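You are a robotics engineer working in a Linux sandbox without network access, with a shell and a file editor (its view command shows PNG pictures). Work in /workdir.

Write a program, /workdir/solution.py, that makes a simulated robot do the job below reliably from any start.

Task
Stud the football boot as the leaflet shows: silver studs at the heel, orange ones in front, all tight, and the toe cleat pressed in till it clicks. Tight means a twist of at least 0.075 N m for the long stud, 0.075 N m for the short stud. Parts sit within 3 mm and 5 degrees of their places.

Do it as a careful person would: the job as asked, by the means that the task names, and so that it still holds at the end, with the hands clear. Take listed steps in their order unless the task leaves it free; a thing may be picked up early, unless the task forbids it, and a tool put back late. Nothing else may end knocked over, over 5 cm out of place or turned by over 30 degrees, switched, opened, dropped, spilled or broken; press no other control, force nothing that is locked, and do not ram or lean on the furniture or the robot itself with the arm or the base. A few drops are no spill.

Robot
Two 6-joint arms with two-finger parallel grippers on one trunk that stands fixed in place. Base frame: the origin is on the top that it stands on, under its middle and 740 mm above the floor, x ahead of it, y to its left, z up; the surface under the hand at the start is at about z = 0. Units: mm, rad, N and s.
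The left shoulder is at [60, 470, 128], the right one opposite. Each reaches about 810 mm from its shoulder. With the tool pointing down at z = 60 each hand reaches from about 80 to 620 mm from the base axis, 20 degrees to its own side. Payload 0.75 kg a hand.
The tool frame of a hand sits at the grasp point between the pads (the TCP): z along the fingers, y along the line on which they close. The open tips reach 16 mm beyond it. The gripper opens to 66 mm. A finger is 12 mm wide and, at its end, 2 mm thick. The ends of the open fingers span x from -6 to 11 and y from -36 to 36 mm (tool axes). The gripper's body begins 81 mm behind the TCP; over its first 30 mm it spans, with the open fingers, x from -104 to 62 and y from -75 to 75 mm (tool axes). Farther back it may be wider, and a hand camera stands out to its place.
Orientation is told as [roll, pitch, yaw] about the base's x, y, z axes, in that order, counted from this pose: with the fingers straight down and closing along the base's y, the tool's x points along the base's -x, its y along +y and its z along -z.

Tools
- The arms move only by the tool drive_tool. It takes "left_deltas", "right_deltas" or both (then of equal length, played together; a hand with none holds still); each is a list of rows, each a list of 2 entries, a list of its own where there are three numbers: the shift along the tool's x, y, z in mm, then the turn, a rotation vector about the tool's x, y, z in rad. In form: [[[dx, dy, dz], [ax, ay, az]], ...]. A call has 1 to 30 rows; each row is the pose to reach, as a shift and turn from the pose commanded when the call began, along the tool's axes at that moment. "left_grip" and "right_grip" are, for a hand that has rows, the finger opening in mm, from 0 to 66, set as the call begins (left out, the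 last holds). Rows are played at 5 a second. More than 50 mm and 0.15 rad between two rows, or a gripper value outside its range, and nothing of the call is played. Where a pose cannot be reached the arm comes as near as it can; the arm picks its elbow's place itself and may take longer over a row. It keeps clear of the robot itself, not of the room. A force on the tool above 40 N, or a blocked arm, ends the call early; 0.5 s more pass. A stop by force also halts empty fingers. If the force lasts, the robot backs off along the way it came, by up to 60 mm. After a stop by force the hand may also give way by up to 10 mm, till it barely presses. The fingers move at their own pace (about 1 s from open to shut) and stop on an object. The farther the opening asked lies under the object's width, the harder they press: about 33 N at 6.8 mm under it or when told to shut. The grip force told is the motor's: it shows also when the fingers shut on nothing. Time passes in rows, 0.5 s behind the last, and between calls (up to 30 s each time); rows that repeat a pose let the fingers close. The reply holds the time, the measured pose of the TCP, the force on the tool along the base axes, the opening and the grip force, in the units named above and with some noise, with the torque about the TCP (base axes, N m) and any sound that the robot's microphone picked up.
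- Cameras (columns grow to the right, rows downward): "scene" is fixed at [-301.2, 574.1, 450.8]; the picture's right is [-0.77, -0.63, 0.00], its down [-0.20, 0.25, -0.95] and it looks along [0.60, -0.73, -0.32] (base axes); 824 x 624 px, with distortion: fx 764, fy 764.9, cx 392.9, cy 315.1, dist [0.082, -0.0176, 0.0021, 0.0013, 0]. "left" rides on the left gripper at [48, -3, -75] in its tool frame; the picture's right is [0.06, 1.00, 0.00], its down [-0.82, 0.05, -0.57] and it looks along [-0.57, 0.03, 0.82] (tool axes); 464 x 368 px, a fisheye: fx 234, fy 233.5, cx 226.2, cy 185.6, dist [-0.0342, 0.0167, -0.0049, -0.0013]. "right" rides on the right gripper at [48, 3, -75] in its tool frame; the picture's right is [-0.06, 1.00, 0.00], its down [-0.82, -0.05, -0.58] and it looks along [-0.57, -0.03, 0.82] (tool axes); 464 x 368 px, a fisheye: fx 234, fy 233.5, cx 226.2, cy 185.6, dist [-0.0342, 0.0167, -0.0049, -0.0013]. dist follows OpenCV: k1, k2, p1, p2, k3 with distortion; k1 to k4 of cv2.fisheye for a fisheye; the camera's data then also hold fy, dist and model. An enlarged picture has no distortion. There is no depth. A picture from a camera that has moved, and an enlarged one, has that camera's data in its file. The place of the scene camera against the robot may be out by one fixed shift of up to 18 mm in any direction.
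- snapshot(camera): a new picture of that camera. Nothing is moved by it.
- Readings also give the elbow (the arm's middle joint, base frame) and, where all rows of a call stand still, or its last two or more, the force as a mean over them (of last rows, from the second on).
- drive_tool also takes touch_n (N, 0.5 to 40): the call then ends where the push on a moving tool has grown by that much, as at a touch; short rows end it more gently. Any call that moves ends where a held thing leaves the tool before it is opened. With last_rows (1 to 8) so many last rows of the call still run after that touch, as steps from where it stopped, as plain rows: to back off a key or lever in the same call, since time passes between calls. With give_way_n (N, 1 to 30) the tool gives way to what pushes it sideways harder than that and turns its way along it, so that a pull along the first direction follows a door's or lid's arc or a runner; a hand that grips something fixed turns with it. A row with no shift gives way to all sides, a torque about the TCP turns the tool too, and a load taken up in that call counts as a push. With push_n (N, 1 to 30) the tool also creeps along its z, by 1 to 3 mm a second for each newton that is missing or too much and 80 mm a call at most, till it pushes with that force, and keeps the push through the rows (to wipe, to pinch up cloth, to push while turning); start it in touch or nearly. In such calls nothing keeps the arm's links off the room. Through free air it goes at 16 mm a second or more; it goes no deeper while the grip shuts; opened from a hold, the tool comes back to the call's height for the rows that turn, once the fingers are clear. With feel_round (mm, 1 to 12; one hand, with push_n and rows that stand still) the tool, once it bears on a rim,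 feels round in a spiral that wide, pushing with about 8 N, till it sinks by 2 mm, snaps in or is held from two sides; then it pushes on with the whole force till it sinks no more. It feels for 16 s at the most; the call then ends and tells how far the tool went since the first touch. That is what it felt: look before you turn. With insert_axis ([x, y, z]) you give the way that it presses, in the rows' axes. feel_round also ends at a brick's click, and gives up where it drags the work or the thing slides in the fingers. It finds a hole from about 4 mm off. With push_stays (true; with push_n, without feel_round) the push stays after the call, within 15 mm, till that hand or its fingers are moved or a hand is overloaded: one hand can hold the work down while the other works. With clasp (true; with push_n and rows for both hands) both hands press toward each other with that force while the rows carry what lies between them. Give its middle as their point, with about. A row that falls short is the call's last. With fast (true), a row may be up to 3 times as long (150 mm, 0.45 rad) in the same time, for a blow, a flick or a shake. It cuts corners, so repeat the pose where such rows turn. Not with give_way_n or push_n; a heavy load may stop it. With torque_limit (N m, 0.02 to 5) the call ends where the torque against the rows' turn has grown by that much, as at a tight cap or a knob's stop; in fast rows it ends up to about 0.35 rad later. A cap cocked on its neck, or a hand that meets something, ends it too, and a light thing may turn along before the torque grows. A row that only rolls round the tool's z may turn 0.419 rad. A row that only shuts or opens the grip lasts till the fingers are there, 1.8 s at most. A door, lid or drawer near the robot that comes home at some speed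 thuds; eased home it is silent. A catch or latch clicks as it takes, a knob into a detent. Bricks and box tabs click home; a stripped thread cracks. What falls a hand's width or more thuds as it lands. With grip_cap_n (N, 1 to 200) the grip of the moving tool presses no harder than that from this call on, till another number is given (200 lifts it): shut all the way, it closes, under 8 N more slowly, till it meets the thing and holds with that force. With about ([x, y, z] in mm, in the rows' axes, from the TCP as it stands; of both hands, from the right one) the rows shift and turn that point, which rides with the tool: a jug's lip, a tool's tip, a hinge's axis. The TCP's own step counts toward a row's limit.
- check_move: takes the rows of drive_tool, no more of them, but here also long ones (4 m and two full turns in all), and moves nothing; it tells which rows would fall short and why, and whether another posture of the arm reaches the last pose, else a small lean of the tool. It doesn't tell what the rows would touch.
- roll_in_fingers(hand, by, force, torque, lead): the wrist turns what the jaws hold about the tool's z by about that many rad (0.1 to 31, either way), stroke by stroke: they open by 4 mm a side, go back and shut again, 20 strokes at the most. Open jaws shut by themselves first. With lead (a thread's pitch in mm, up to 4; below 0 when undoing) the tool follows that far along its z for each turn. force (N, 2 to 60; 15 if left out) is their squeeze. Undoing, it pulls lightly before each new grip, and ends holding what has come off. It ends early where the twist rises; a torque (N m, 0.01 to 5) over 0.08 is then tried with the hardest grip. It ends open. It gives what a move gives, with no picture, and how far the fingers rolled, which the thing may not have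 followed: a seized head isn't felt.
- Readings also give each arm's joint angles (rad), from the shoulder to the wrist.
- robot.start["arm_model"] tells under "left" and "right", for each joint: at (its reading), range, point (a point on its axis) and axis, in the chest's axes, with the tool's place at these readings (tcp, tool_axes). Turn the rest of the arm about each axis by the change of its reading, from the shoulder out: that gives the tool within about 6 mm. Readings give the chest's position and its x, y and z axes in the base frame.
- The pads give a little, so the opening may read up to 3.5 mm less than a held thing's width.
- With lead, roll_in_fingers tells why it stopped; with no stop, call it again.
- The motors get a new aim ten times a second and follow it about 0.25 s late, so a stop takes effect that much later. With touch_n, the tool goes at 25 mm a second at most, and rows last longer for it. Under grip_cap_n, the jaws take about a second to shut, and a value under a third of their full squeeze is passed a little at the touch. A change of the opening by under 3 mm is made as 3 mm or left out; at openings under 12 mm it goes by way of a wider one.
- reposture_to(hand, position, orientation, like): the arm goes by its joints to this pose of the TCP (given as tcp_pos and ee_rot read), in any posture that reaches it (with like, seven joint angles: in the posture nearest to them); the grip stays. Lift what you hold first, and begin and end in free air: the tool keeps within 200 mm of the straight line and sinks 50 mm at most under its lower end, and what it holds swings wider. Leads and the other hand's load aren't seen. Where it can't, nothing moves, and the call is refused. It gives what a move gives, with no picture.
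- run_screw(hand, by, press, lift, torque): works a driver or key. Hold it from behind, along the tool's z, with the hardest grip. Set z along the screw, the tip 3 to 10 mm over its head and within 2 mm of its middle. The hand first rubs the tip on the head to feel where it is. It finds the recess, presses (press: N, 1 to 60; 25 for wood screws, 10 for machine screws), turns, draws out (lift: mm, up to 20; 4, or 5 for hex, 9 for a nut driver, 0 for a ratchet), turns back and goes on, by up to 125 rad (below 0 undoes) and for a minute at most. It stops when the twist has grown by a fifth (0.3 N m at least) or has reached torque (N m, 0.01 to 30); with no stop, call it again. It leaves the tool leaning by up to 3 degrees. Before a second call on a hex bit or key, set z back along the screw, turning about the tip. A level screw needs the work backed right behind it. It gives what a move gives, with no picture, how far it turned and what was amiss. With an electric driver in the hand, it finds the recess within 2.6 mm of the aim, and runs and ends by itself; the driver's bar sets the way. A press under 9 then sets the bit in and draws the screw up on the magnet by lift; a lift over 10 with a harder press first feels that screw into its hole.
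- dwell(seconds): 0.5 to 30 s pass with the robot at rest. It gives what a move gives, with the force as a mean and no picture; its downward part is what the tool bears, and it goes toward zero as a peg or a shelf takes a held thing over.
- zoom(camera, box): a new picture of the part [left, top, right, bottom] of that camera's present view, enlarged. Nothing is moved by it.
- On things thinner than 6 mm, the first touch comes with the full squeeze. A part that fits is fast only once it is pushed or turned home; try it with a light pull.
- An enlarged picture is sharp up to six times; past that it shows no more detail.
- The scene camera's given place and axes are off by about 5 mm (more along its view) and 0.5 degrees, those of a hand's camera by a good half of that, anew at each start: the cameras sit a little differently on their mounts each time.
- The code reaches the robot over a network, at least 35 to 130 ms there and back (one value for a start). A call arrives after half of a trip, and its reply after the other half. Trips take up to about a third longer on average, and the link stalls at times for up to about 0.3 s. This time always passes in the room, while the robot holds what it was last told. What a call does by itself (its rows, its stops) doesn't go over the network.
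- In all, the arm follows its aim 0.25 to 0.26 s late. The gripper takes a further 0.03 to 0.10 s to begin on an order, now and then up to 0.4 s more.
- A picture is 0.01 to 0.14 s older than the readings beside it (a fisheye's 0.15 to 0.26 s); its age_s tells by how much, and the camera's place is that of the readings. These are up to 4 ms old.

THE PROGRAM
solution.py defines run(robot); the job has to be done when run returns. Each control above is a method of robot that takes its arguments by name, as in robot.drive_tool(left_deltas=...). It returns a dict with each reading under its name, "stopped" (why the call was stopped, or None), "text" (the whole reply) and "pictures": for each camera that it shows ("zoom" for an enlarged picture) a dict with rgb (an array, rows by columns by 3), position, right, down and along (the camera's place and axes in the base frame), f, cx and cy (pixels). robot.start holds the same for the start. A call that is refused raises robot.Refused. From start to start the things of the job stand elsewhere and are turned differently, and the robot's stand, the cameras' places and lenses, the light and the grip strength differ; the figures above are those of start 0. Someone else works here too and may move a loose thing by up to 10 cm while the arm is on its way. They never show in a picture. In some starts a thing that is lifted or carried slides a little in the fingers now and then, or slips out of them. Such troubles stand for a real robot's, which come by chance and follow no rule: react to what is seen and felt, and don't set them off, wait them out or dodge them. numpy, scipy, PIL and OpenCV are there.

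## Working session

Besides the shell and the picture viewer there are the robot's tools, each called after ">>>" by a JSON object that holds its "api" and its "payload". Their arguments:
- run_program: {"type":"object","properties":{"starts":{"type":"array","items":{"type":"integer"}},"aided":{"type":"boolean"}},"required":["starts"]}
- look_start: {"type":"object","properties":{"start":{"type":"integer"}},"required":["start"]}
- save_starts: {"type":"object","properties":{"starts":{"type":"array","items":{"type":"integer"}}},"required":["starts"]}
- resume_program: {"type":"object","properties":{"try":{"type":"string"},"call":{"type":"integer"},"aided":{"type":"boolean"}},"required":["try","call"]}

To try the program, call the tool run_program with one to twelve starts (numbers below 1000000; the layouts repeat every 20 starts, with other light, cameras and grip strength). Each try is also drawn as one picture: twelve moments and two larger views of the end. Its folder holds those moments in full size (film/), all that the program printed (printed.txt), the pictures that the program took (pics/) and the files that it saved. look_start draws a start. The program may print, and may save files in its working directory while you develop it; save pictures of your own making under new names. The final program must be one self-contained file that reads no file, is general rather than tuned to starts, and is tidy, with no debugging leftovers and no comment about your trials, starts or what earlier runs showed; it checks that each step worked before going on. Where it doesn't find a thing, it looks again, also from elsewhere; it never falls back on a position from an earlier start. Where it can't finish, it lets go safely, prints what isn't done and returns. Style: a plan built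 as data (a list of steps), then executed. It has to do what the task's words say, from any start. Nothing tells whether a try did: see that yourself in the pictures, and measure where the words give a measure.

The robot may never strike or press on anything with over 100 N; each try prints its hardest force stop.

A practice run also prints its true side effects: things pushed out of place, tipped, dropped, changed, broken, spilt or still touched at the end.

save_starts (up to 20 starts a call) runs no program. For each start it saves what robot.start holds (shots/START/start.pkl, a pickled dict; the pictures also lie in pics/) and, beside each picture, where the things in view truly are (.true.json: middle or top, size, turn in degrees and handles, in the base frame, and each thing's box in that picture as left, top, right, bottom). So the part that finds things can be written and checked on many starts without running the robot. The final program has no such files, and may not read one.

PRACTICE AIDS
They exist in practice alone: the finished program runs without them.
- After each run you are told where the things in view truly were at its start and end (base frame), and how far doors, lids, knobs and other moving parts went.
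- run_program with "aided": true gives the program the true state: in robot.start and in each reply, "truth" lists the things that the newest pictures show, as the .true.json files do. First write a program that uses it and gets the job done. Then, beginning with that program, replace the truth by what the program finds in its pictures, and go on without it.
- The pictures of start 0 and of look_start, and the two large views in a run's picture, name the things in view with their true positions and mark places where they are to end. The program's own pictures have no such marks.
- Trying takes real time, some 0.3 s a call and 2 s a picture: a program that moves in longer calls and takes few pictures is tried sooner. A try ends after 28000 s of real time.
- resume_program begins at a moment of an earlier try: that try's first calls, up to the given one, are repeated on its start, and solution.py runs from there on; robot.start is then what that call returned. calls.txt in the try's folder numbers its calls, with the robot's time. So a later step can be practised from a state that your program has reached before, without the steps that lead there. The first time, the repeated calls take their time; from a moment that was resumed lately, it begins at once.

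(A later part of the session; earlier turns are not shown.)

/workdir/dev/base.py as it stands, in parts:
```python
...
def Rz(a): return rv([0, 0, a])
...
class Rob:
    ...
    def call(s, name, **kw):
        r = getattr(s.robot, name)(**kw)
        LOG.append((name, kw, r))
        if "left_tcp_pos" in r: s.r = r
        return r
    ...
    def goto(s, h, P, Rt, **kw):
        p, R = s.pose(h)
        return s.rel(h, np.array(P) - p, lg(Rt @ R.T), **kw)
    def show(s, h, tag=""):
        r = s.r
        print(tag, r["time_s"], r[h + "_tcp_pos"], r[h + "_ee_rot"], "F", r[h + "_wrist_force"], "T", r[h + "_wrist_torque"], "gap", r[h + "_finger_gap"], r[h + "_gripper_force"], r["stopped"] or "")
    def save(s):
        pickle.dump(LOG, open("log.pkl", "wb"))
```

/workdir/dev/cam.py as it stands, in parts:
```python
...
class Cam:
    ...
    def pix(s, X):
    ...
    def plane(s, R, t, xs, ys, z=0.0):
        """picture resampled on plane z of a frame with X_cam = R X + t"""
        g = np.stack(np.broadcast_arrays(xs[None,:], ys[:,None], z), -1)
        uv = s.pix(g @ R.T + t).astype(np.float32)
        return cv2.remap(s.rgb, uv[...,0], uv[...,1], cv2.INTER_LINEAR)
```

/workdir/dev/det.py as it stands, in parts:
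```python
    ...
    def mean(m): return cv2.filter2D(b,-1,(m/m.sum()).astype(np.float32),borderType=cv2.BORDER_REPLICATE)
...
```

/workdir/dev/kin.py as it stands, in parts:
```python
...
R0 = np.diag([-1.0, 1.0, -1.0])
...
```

>>> {"api": "run_program", "payload": {"starts": [1,3], "aided": true}}

```text
start 1: the program ran to its end; ended at 42 s after 58 calls; force stops 0; side effects: none; picture: runs/006_start1/film.png
truly, at the start (base frame, mm): mounted football boot middle [305.0, -25.0, 85.0], turned -90.0 degrees; long stud middle [355.0, 190.0, 25.0], turned -90.0 degrees; long stud middle [295.0, 190.0, 25.0], turned -90.0 degrees; short stud middle [370.0, -230.0, 23.0], turned -90.0 degrees; short stud middle [315.0, -230.0, 23.0], turned -90.0 degrees; short stud middle [370.0, -285.0, 23.0], turned -90.0 degrees; short stud middle [315.0, -285.0, 23.0], turned -90.0 degrees; toe cleat middle [260.0, -257.0, 24.0], turned -90.0 degrees; stud kit board middle [325.0, -25.0, 10.0], turned -90.0 degrees; stud leaflet middle [620.0, -25.0, 133.0], turned -90.0 degrees
truly, at the end (base frame, mm): mounted football boot middle [305.0, -25.0, 85.0], turned -90.0 degrees; long stud middle [355.0, 190.0, 25.0], turned -90.0 degrees; long stud middle [295.0, 190.0, 25.0], turned -90.0 degrees; short stud middle [370.0, -230.0, 23.0], turned -90.0 degrees; short stud middle [315.0, -230.0, 23.0], turned -90.0 degrees; short stud middle [370.0, -285.0, 23.0], turned -90.0 degrees; short stud middle [315.0, -285.0, 23.0], turned -90.0 degrees; toe cleat middle [260.0, -257.0, 24.0], turned -90.0 degrees; stud kit board middle [325.0, -25.0, 10.0], turned -90.0 degrees; stud leaflet middle [620.0, -25.0, 133.0], turned -90.0 degrees
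left 220 -1 2b mrad [ 9. 33. 16.  2. 12.  7.]
left 220 1 2b mrad [ 4. 37. 23.  5. 15.  5.]
left 220 -1 2b mrad [-0. 33. 20.  6. 12.  1.]
left 110 -1 2b mrad [ 2. 33. 18. 10. 12. -1.]
left 110 1 2b mrad [ 2. 32. 13. 12.  5. -1.]
left 110 -1 2b mrad [ 6. 30. 10. 11. -0.  6.]
 14.7 [353.6, 194.1, 118.2] [0.019, -0.013, -1.569] F [-4.0, 4.3, -0.7] T [0.03, 0.05, 0.01] gap 66.0 0.1 
 15.7 [356.4, 191.2, 87.9] [0.023, -0.015, -1.571] F [-1.4, 2.1, 1.0] T [-0.04, -0.02, -0.02] gap 66.0 0.1 
 16.6 [356.3, 191.3, 87.5] [0.023, -0.014, -1.571] F [-0.9, 0.0, 2.3] T [0.01, 0.02, 0.01] gap 66.0 0.1 
 18.1 [356.2, 191.5, 87.0] [0.021, -0.014, -1.571] F [0.4, -0.7, 2.4] T [0.11, 0.12, -0.02] gap 30.0 0.1 
 19.5 [356.1, 191.6, 86.7] [0.021, -0.014, -1.571] F [0.5, -0.9, 2.2] T [0.1, 0.09, -0.01] gap 16.0 0.1 
 20.8 [356.0, 191.6, 86.6] [0.021, -0.012, -1.571] F [-2.2, 1.9, 1.2] T [-0.01, -0.04, 0.0] gap 0.0 25.5 
right 220 -1 2b mrad [ 2. 35. 19. 11. 12.  5.]
right 220 1 2b mrad [ 2. 40. 22. 14. 10.  5.]
right 220 -1 2b mrad [ 2. 38. 13. 10.  8.  5.]
right 110 -1 2b mrad [ 1. 36. 13. 10.  7.  1.]
right 110 1 2b mrad [ 2. 34. 13.  8.  5.  5.]
right 110 -1 2b mrad [ 5. 34. 16.  8. 12.  9.]
 35.6 [371.5, -233.2, 118.9] [-0.028, -0.011, 1.565] F [-5.4, -4.6, -2.3] T [0.16, -0.1, 0.0] gap 66.0 0.0 
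 36.8 [372.0, -231.5, 89.0] [-0.033, -0.014, 1.569] F [1.3, 1.0, 3.9] T [-0.08, 0.2, -0.04] gap 66.0 0.0 
 37.8 [371.9, -231.5, 88.5] [-0.032, -0.012, 1.569] F [0.2, 0.2, 3.1] T [-0.07, 0.21, -0.05] gap 66.0 0.1 
 39.2 [372.0, -231.5, 88.0] [-0.033, -0.014, 1.569] F [1.4, 1.2, 2.9] T [-0.12, 0.13, -0.02] gap 30.0 0.1 
 40.5 [372.2, -231.3, 87.6] [-0.035, -0.014, 1.569] F [1.2, 1.1, 2.2] T [-0.15, 0.15, -0.01] gap 16.0 0.1 
 41.8 [371.8, -231.5, 86.3] [-0.033, -0.014, 1.569] F [0.6, 2.0, 1.9] T [-0.11, 0.18, -0.02] gap 0.0 25.7

start 3: the program ran to its end; ended at 44 s after 58 calls; force stops 0; side effects: none; picture: runs/006_start3/film.png
truly, at the start (base frame, mm): mounted football boot middle [212.0, -1.0, 85.0], turned -112.0 degrees; long stud middle [255.0, 190.0, 25.0], turned -90.0 degrees; long stud middle [195.0, 190.0, 25.0], turned -90.0 degrees; short stud middle [270.0, -230.0, 23.0], turned -90.0 degrees; short stud middle [215.0, -230.0, 23.0], turned -90.0 degrees; short stud middle [270.0, -285.0, 23.0], turned -90.0 degrees; short stud middle [215.0, -285.0, 23.0], turned -90.0 degrees; toe cleat middle [160.0, -257.0, 24.0], turned -90.0 degrees; stud kit board middle [225.0, -25.0, 10.0], turned -90.0 degrees; stud leaflet middle [520.0, -25.0, 133.0], turned -90.0 degrees
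truly, at the end (base frame, mm): mounted football boot middle [212.0, -1.0, 85.0], turned -112.0 degrees; long stud middle [255.0, 190.0, 25.0], turned -90.0 degrees; long stud middle [195.0, 190.0, 25.0], turned -90.0 degrees; short stud middle [270.0, -230.0, 23.0], turned -90.0 degrees; short stud middle [215.0, -230.0, 23.0], turned -90.0 degrees; short stud middle [270.0, -285.0, 23.0], turned -90.0 degrees; short stud middle [215.0, -285.0, 23.0], turned -90.0 degrees; toe cleat middle [160.0, -257.0, 24.0], turned -90.0 degrees; stud kit board middle [225.0, -25.0, 10.0], turned -90.0 degrees; stud leaflet middle [520.0, -25.0, 133.0], turned -90.0 degrees
left 220 -1 2b mrad [ 4. 34. 22.  7. 14. 10.]
left 220 1 2b mrad [ 4. 31. 15. 10. 12.  8.]
left 220 -1 2b mrad [ 4. 31. 17.  7. 12.  7.]
left 110 -1 2b mrad [ 9. 28. 13.  2.  2. 10.]
left 110 1 2b mrad [ 7. 28. 13.  5.  4.  5.]
left 110 -1 2b mrad [ 6. 33. 18.  5. 14.  3.]
 15.4 [254.9, 194.3, 115.8] [0.017, -0.025, -1.562] F [-3.1, 5.5, -1.8] T [-0.11, -0.03, 0.06] gap 65.9 0.1 
 16.4 [257.1, 190.7, 86.7] [0.021, -0.028, -1.566] F [-0.1, -0.7, 2.5] T [0.14, 0.15, 0.04] gap 65.9 0.0 
 17.4 [256.8, 191.6, 85.7] [0.021, -0.028, -1.566] F [0.6, -0.6, 3.5] T [0.11, 0.13, 0.03] gap 65.9 0.1 
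 19.0 [256.9, 191.3, 84.8] [0.021, -0.03, -1.569] F [1.1, -0.8, 4.1] T [0.13, 0.17, 0.07] gap 30.0 0.0 
 20.4 [256.6, 191.6, 84.1] [0.021, -0.026, -1.569] F [-2.6, 2.1, 0.2] T [-0.14, -0.14, -0.02] gap 15.9 0.0 
 21.8 [256.3, 191.5, 84.0] [0.021, -0.026, -1.569] F [0.2, 0.0, 2.5] T [0.05, 0.11, 0.04] gap 0.0 25.4 
right 220 -1 2b mrad [ 4. 31. 18.  2.  9.  5.]
right 220 1 2b mrad [ 2. 24. 14.  5.  9.  3.]
right 220 -1 2b mrad [ 7. 29. 14.  1.  5. 11.]
right 110 -1 2b mrad [ 2. 30. 18. 11.  8. -1.]
right 110 1 2b mrad [-0. 30. 19. 12. 15. -4.]
right 110 -1 2b mrad [ 2. 33. 21.  6. 15. -0.]
 37.3 [267.6, -234.4, 113.0] [-0.014, -0.005, 1.562] F [-3.8, -4.7, -0.9] T [-0.05, 0.11, -0.04] gap 65.9 0.1 
 38.4 [271.1, -230.3, 82.1] [-0.023, -0.016, 1.567] F [0.8, 0.7, 3.9] T [-0.16, 0.13, -0.01] gap 65.9 0.1 
 39.4 [270.9, -230.4, 81.9] [-0.021, -0.016, 1.567] F [0.5, 1.0, 3.1] T [-0.16, 0.12, -0.01] gap 65.9 0.1 
 41.0 [270.8, -229.8, 81.2] [-0.022, -0.017, 1.569] F [0.8, 0.1, 2.8] T [-0.18, 0.14, 0.04] gap 30.0 0.0 
 42.4 [270.6, -230.0, 80.8] [-0.022, -0.016, 1.569] F [-0.4, -0.2, 1.8] T [0.01, -0.05, 0.04] gap 15.9 0.0 
 43.8 [270.4, -230.3, 80.1] [-0.021, -0.014, 1.569] F [-0.9, -2.0, 0.4] T [0.16, -0.14, 0.01] gap 0.0 26.1
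```

```bash
cd /workdir; cat > dev/mont.py <<'EOF'
import sys,glob
from PIL import Image, ImageDraw
def mont(fs,cols,w,out='/workdir/pics/m.png'):
    ims=[Image.open(f).convert('RGB') for f in fs]
    ims=[i.resize((w,int(i.height*w/i.width)),Image.LANCZOS) for i in ims]
    h=max(i.height for i in ims)
    W=Image.new('RGB',(w*cols,h*((len(ims)+cols-1)//cols)))
    for k,(i,f) in enumerate(zip(ims,fs)):
        ImageDraw.Draw(i).text((3,3),f.split('/')[-1],fill=(255,255,0)); W.paste(i,((k%cols)*w,(k//cols)*h))
    W.save(out)
if __name__=='__main__':
    run=sys.argv[1]; cols=int(sys.argv[2]); w=int(sys.argv[3])
    fs=[]
    for a in sys.argv[4:]:
        fs+=sorted(glob.glob(f'/workdir/runs/{run}/pics/{int(a):03d}_*.png')) if a.isdigit() else sorted(glob.glob(f'/workdir/runs/{run}/pics/{a}.png'))
    mont(fs,cols,w)
EOF
ls runs/006_start1/pics | grep png | tr '\n' ' '; python3 dev/mont.py 006_start1 4 440 3 4 5 8 9 11 12 15 16 20 21 24
```

```text
000_left.png 000_right.png 000_scene.png 008_left.png 015_left.png 017_left.png 021_left.png 022_zoom.png 024_left.png 025_zoom.png 027_left.png 028_zoom.png 030_left.png 031_zoom.png 032_zoom.png 041_right.png 048_right.png 050_right.png 053_right.png 054_zoom.png 057_right.png 058_zoom.png 060_right.png 061_zoom.png 063_right.png 064_zoom.png 065_zoom.png 
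```

View /workdir/pics/m.png

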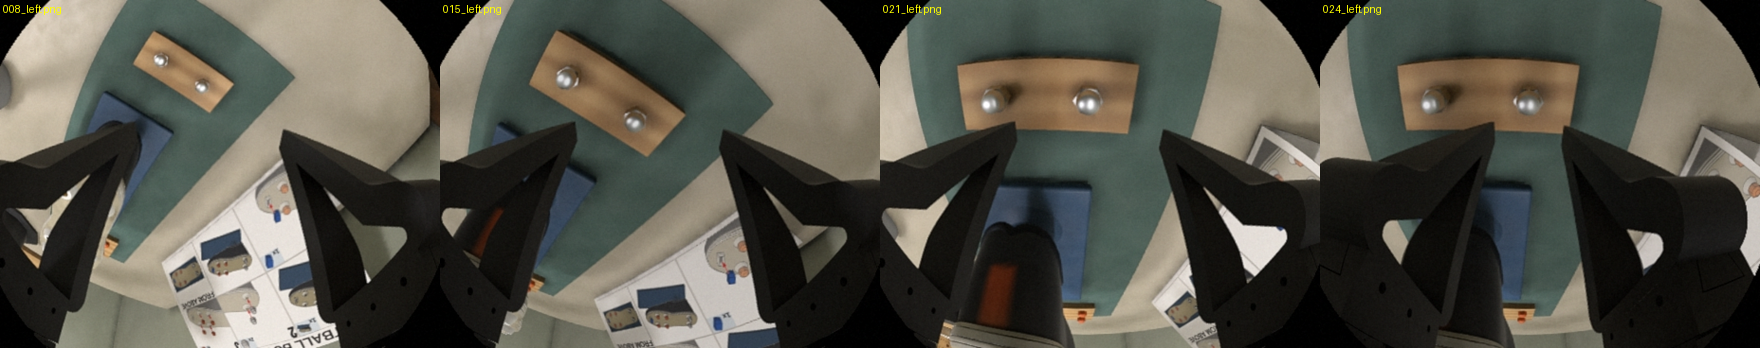

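```bash
cd /workdir; python3 dev/mont.py 006_start1 4 440 25 27 28 31 32 53 54 58 60 61 64 65; cat runs/006_start1/pics/025_zoom.json;  cat runs/006_start1/pics/024_left.json
```

```text
{"position": [352.6, 240.1, 161.3], "right": [0.9979, 0.0612, 0.0214], "down": [0.037, -0.8087, 0.587], "along": [0.0532, -0.5851, -0.8092], "f": 1013.1, "cx": 232.7, "cy": 399.1, "age_s": 0.208}{"position": [352.6, 240.1, 161.3], "right": [0.9979, 0.0612, 0.0214], "down": [0.037, -0.8087, 0.587], "along": [0.0532, -0.5851, -0.8092], "f": 234.0, "cx": 226.2, "cy": 185.6, "fy": 233.5, "dist": [-0.0342, 0.0167, -0.0049, -0.0013], "model": "fisheye", "age_s": 0.225}
```

View /workdir/pics/m.png

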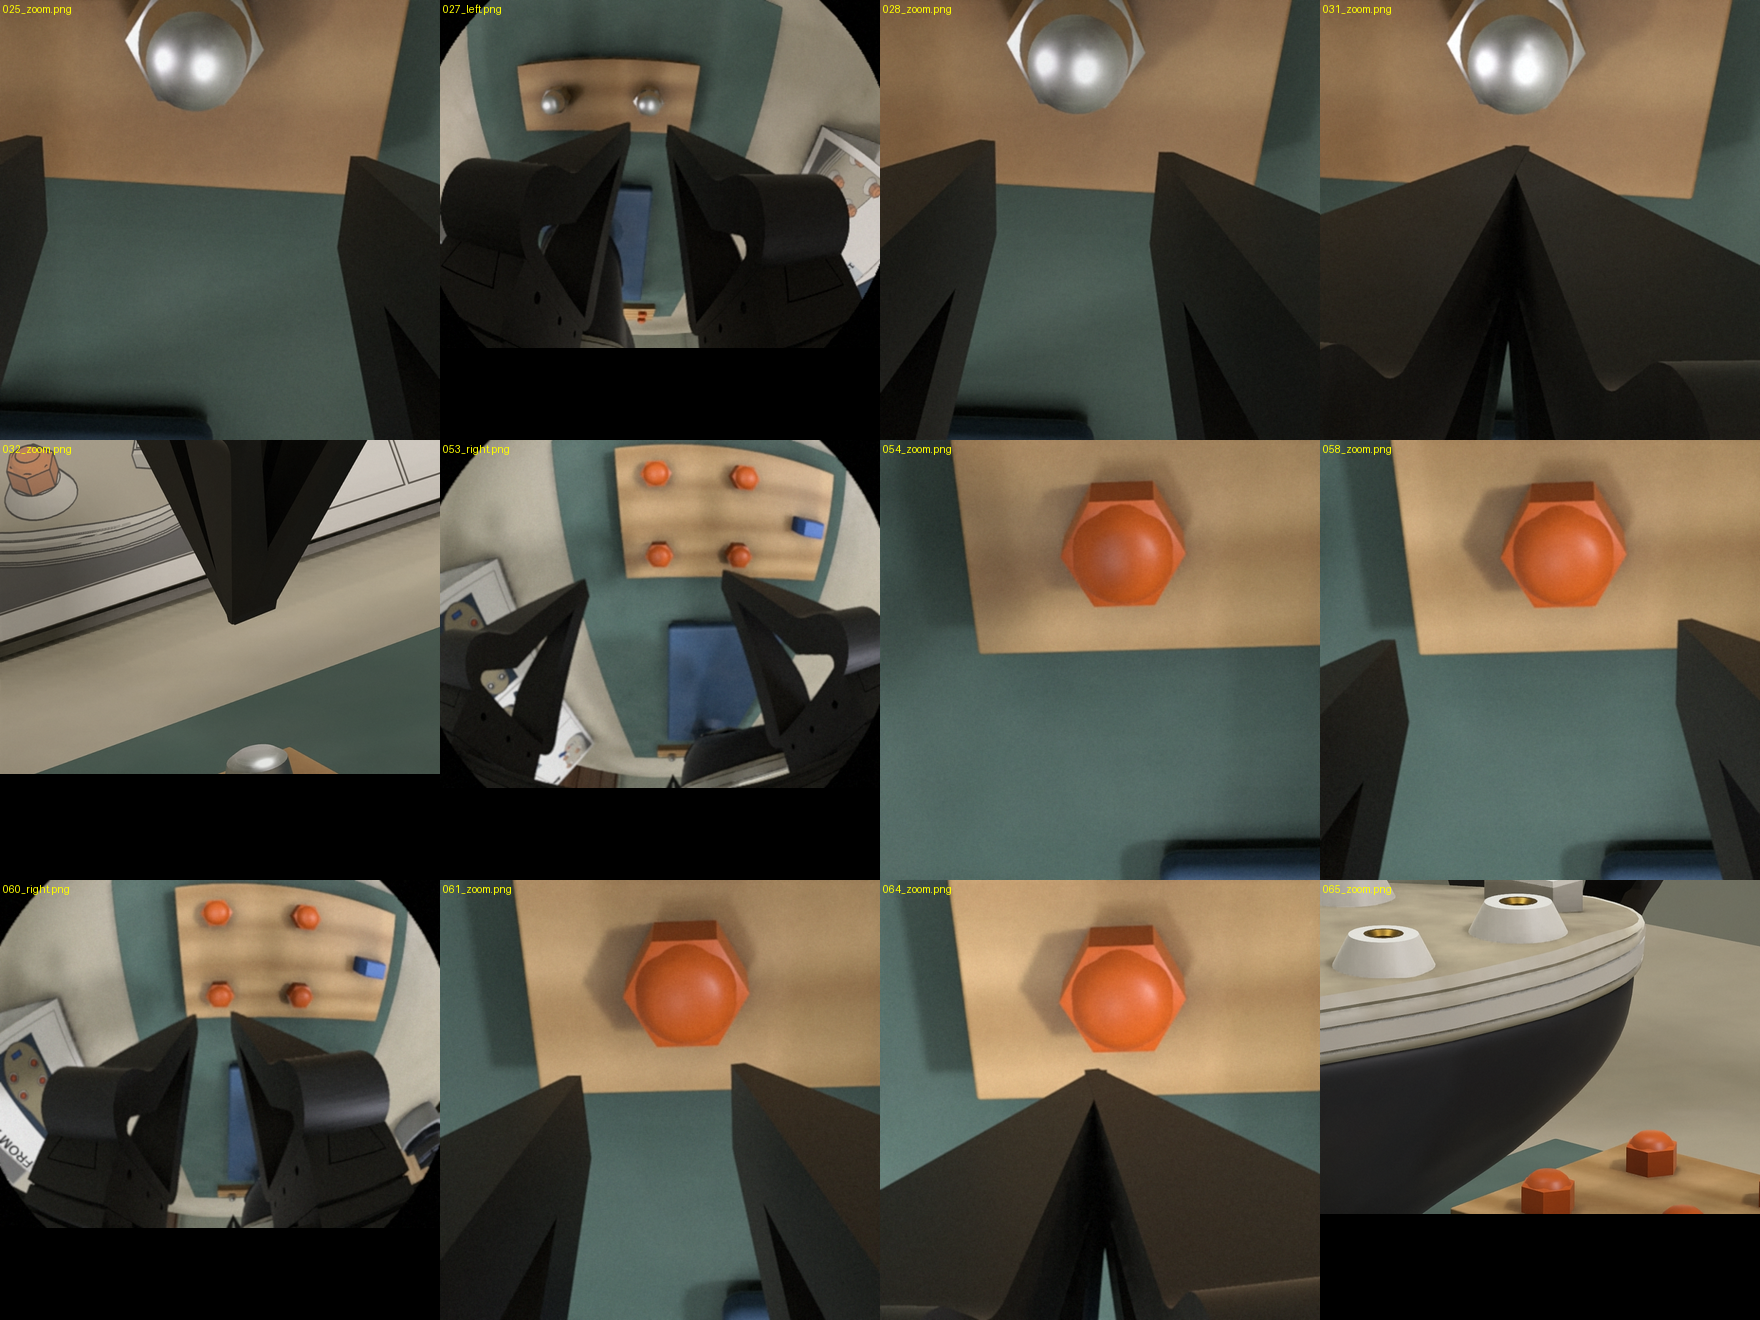

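```bash
cd /workdir; cat > dev/a4.py <<'EOF'
import pickle,sys
sys.path.insert(0,'dev')
from kin import *
from cam import *
ims=[]
for run in ('006_start1','006_start3'):
  L=pickle.load(open(f'runs/{run}/log.pkl','rb'))
  T=L[0][2]['truth']
  for h,nm,idx in (('left','long stud',(0,1,2,3)),('right','short stud',(0,1,2,3))):
    c0=np.mean([t['centre'] for t in T if t['name']==nm],0)
    P=[r['pictures'][h] for n,kw,r in L if n=='snapshot' and kw['camera']==h]
    for i in idx:
        c=Cam(P[i]); R=c.R.T; t=-R@c.p
        im=c.plane(R,t,c0[0]+np.arange(-120,100,.5),c0[1]+np.arange(65,-65,-.5),20.)
        for q in T:
            if 'stud' in q['name'] or 'cleat' in q['name']:
                cv2.drawMarker(im,(int((q['centre'][0]-c0[0]+120)*2),int((65-q['centre'][1]+c0[1])*2)),(255,255,0),0,8)
        ims.append(im)
W=np.vstack([np.hstack(ims[i:i+4]) for i in range(0,16,4)])
cv2.imwrite('pics/m.png',W[...,::-1])
EOF
python3 dev/a4.py
```

```text
(no output)
```

View /workdir/pics/m.png

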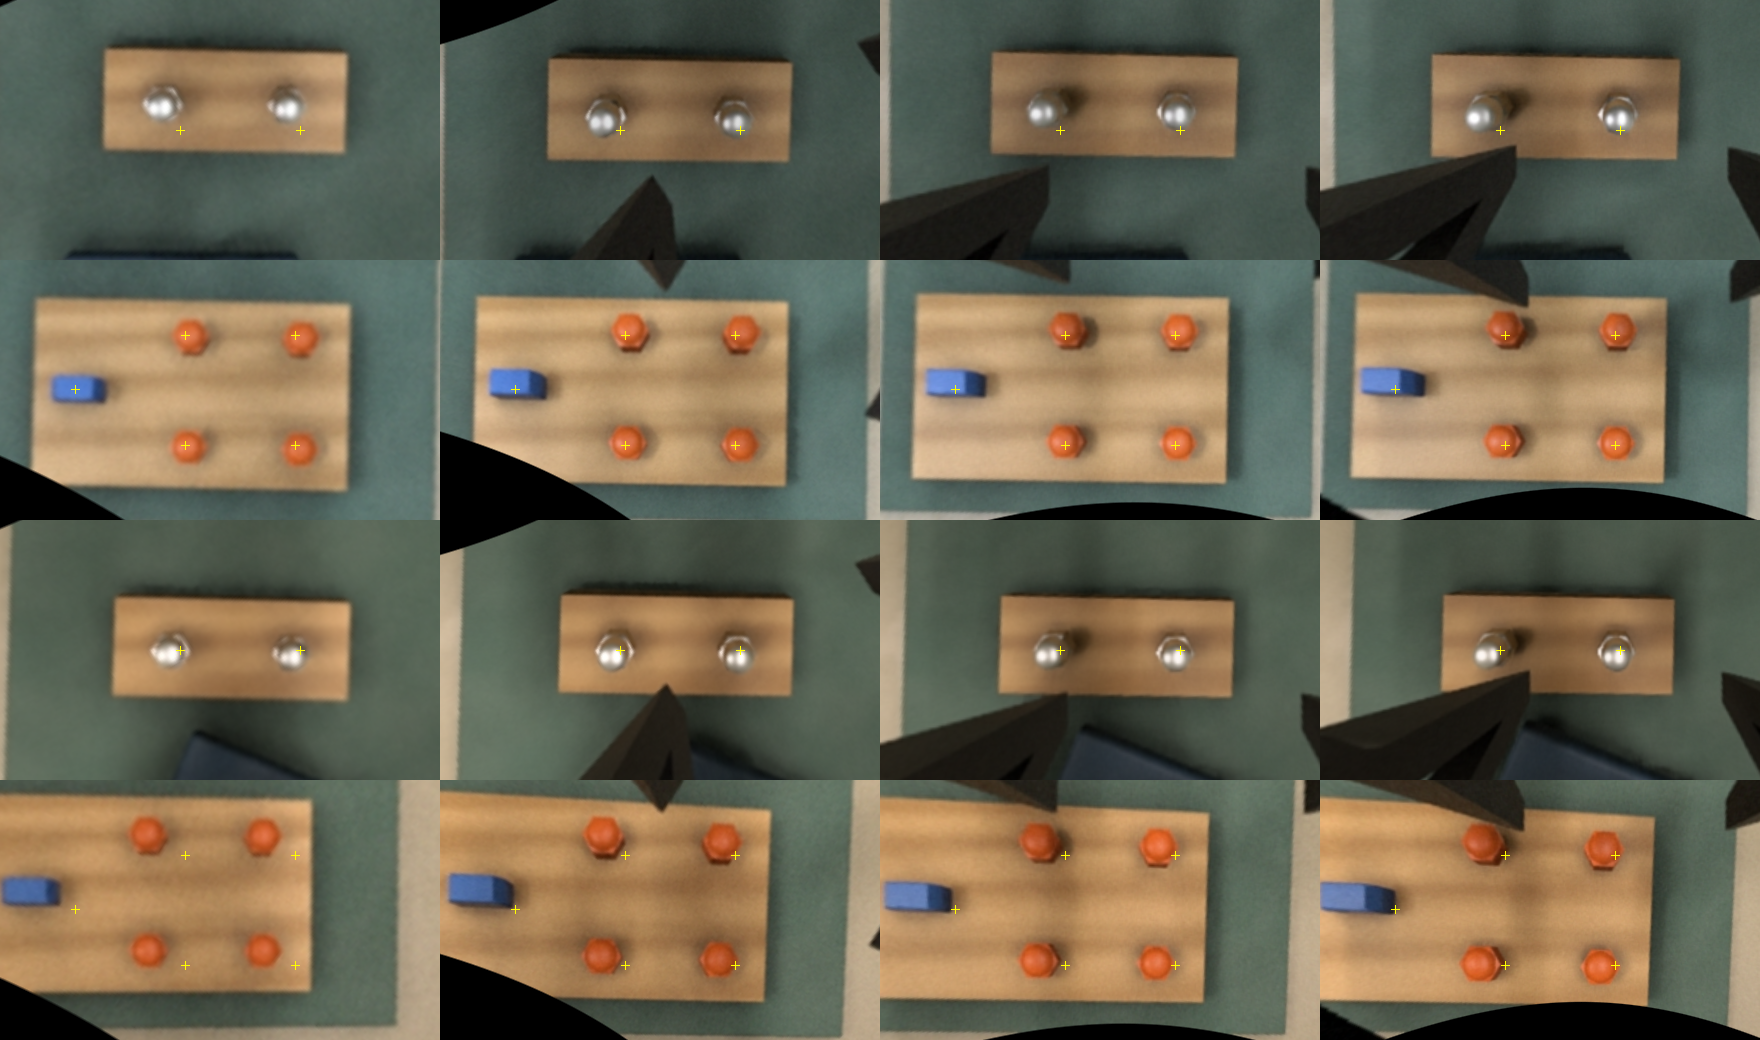

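```bash
cd /workdir; cat > dev/e3.py <<'EOF'
def run(robot):
    b = Rob(robot)
    sc = Cam(robot.start["pictures"]["scene"])
    def zs(P, w):
        u = sc.pix(sc.R.T@(np.array(P)-sc.p)); w = w*sc.f/np.linalg.norm(np.array(P)-sc.p)
        b.call("zoom", camera="scene", box=[int(max(0,u[0]-w)), int(max(0,u[1]-w*.75)), int(min(824,u[0]+w)), int(min(624,u[1]+w*.75))])
    b.goto("left", [250, 400, 300], R0)
    h = "right"
    P = np.array([250,-220,230.])
    a0 = np.arctan2(*(P-sc.p)[[1,0]])
    for yaw in (a0, a0-np.pi/2, a0+np.pi/2, a0-np.pi/4):
        b.goto(h, P, Rz(yaw)@R0, hold=3); b.show(h)
        zs(P+[0,0,90], 190)
    b.goto(h, P, R0, hold=3)
    # boot of start 7: (307,-52) yaw 18
    c=np.array([307,-52,160.]); Rb=Rz(np.radians(18))
    zs(c+Rb@[110,0,0],40); zs(c+Rb@[-95,0,0],45)
    zs([260,-208,25],25); zs([315,-235,25],20); zs([295,240,25],20)
    for off,yaw in (([-95,0,0],1.88),([20,-30,0],1.88),([100,-20,0],1.0)):
        Q=c+Rb@off+[0,0,55]
        b.goto(h, Q, Rz(yaw)@R0, hold=3); b.show(h)
        b.call("snapshot", camera=h)
        b.call("zoom", camera=h, box=[166, 60, 286, 180])
    b.save()
EOF
cat dev/base.py dev/kin.py dev/cam.py dev/e3.py > solution.py
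```

```text
(no output)
```

>>> {"api": "run_program", "payload": {"starts": [7], "aided": true}}

```text
start 7: the program ran to its end; ended at 29 s after 24 calls; force stops 0; side effects: none; picture: runs/007_start7/film.png
truly, at the start (base frame, mm): mounted football boot middle [307.0, -52.0, 85.0], turned 18.0 degrees; long stud middle [355.0, 240.0, 25.0], turned -90.0 degrees; long stud middle [295.0, 240.0, 25.0], turned -90.0 degrees; short stud middle [370.0, -180.0, 23.0], turned -90.0 degrees; short stud middle [315.0, -180.0, 23.0], turned -90.0 degrees; short stud middle [370.0, -235.0, 23.0], turned -90.0 degrees; short stud middle [315.0, -235.0, 23.0], turned -90.0 degrees; toe cleat middle [260.0, -208.0, 24.0], turned -90.0 degrees; stud kit board middle [325.0, 25.0, 10.0], turned -90.0 degrees; stud leaflet middle [619.0, 40.0, 133.0], turned -90.0 degrees
truly, at the end (base frame, mm): mounted football boot middle [307.0, -52.0, 85.0], turned 18.0 degrees; long stud middle [355.0, 240.0, 25.0], turned -90.0 degrees; long stud middle [295.0, 240.0, 25.0], turned -90.0 degrees; short stud middle [370.0, -180.0, 23.0], turned -90.0 degrees; short stud middle [315.0, -180.0, 23.0], turned -90.0 degrees; short stud middle [370.0, -235.0, 23.0], turned -90.0 degrees; short stud middle [315.0, -235.0, 23.0], turned -90.0 degrees; toe cleat middle [260.0, -208.0, 24.0], turned -90.0 degrees; stud kit board middle [325.0, 25.0, 10.0], turned -90.0 degrees; stud leaflet middle [619.0, 40.0, 133.0], turned -90.0 degrees
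 4.9 [252.7, -217.5, 225.3] [-0.007, 0.014, 0.606] F [5.7, 5.5, 3.9] T [-0.09, 0.1, -0.02] gap 65.9 0.0 
 8.5 [249.3, -221.5, 231.8] [0.005, 0.002, -0.951] F [1.7, 2.6, -0.7] T [0.14, -0.05, 0.02] gap 65.9 0.0 
 14.4 [248.9, -221.6, 231.7] [-0.007, -0.003, 2.18] F [2.5, 3.5, 0.9] T [-0.18, 0.06, 0.0] gap 65.9 0.0 
 19.0 [248.3, -221.1, 232.2] [0.007, -0.006, -0.166] F [-0.1, -0.7, -1.2] T [0.0, 0.05, -0.02] gap 65.9 0.1 
 24.9 [218.8, -81.5, 214.5] [0.005, 0.002, 1.878] F [-3.0, -7.7, -3.4] T [0.12, -0.17, -0.03] gap 65.9 0.1 
 27.0 [331.8, -71.5, 214.2] [0.002, -0.002, 1.888] F [-6.6, -9.4, -4.1] T [0.16, -0.03, -0.06] gap 65.9 0.1 
 29.0 [388.0, -48.5, 215.1] [0.0, -0.003, 1.257] F [-3.4, -4.2, -0.3] T [0.12, -0.06, 0.02] gap 65.9 0.0
```

```bash
cd /workdir; python3 - <<'EOF'
import sys,glob
sys.path.insert(0,'dev')
from mont import mont
fs=sorted(glob.glob('runs/007_start7/pics/*_zoom.png'))
print(fs)
mont(fs[:4],2,824,'pics/m.png'); mont(fs[4:],3,550,'pics/m2.png')
EOF
```

```text
['runs/007_start7/pics/003_zoom.png', 'runs/007_start7/pics/006_zoom.png', 'runs/007_start7/pics/009_zoom.png', 'runs/007_start7/pics/011_zoom.png', 'runs/007_start7/pics/014_zoom.png', 'runs/007_start7/pics/015_zoom.png', 'runs/007_start7/pics/016_zoom.png', 'runs/007_start7/pics/017_zoom.png', 'runs/007_start7/pics/018_zoom.png', 'runs/007_start7/pics/021_zoom.png', 'runs/007_start7/pics/025_zoom.png', 'runs/007_start7/pics/028_zoom.png']
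```

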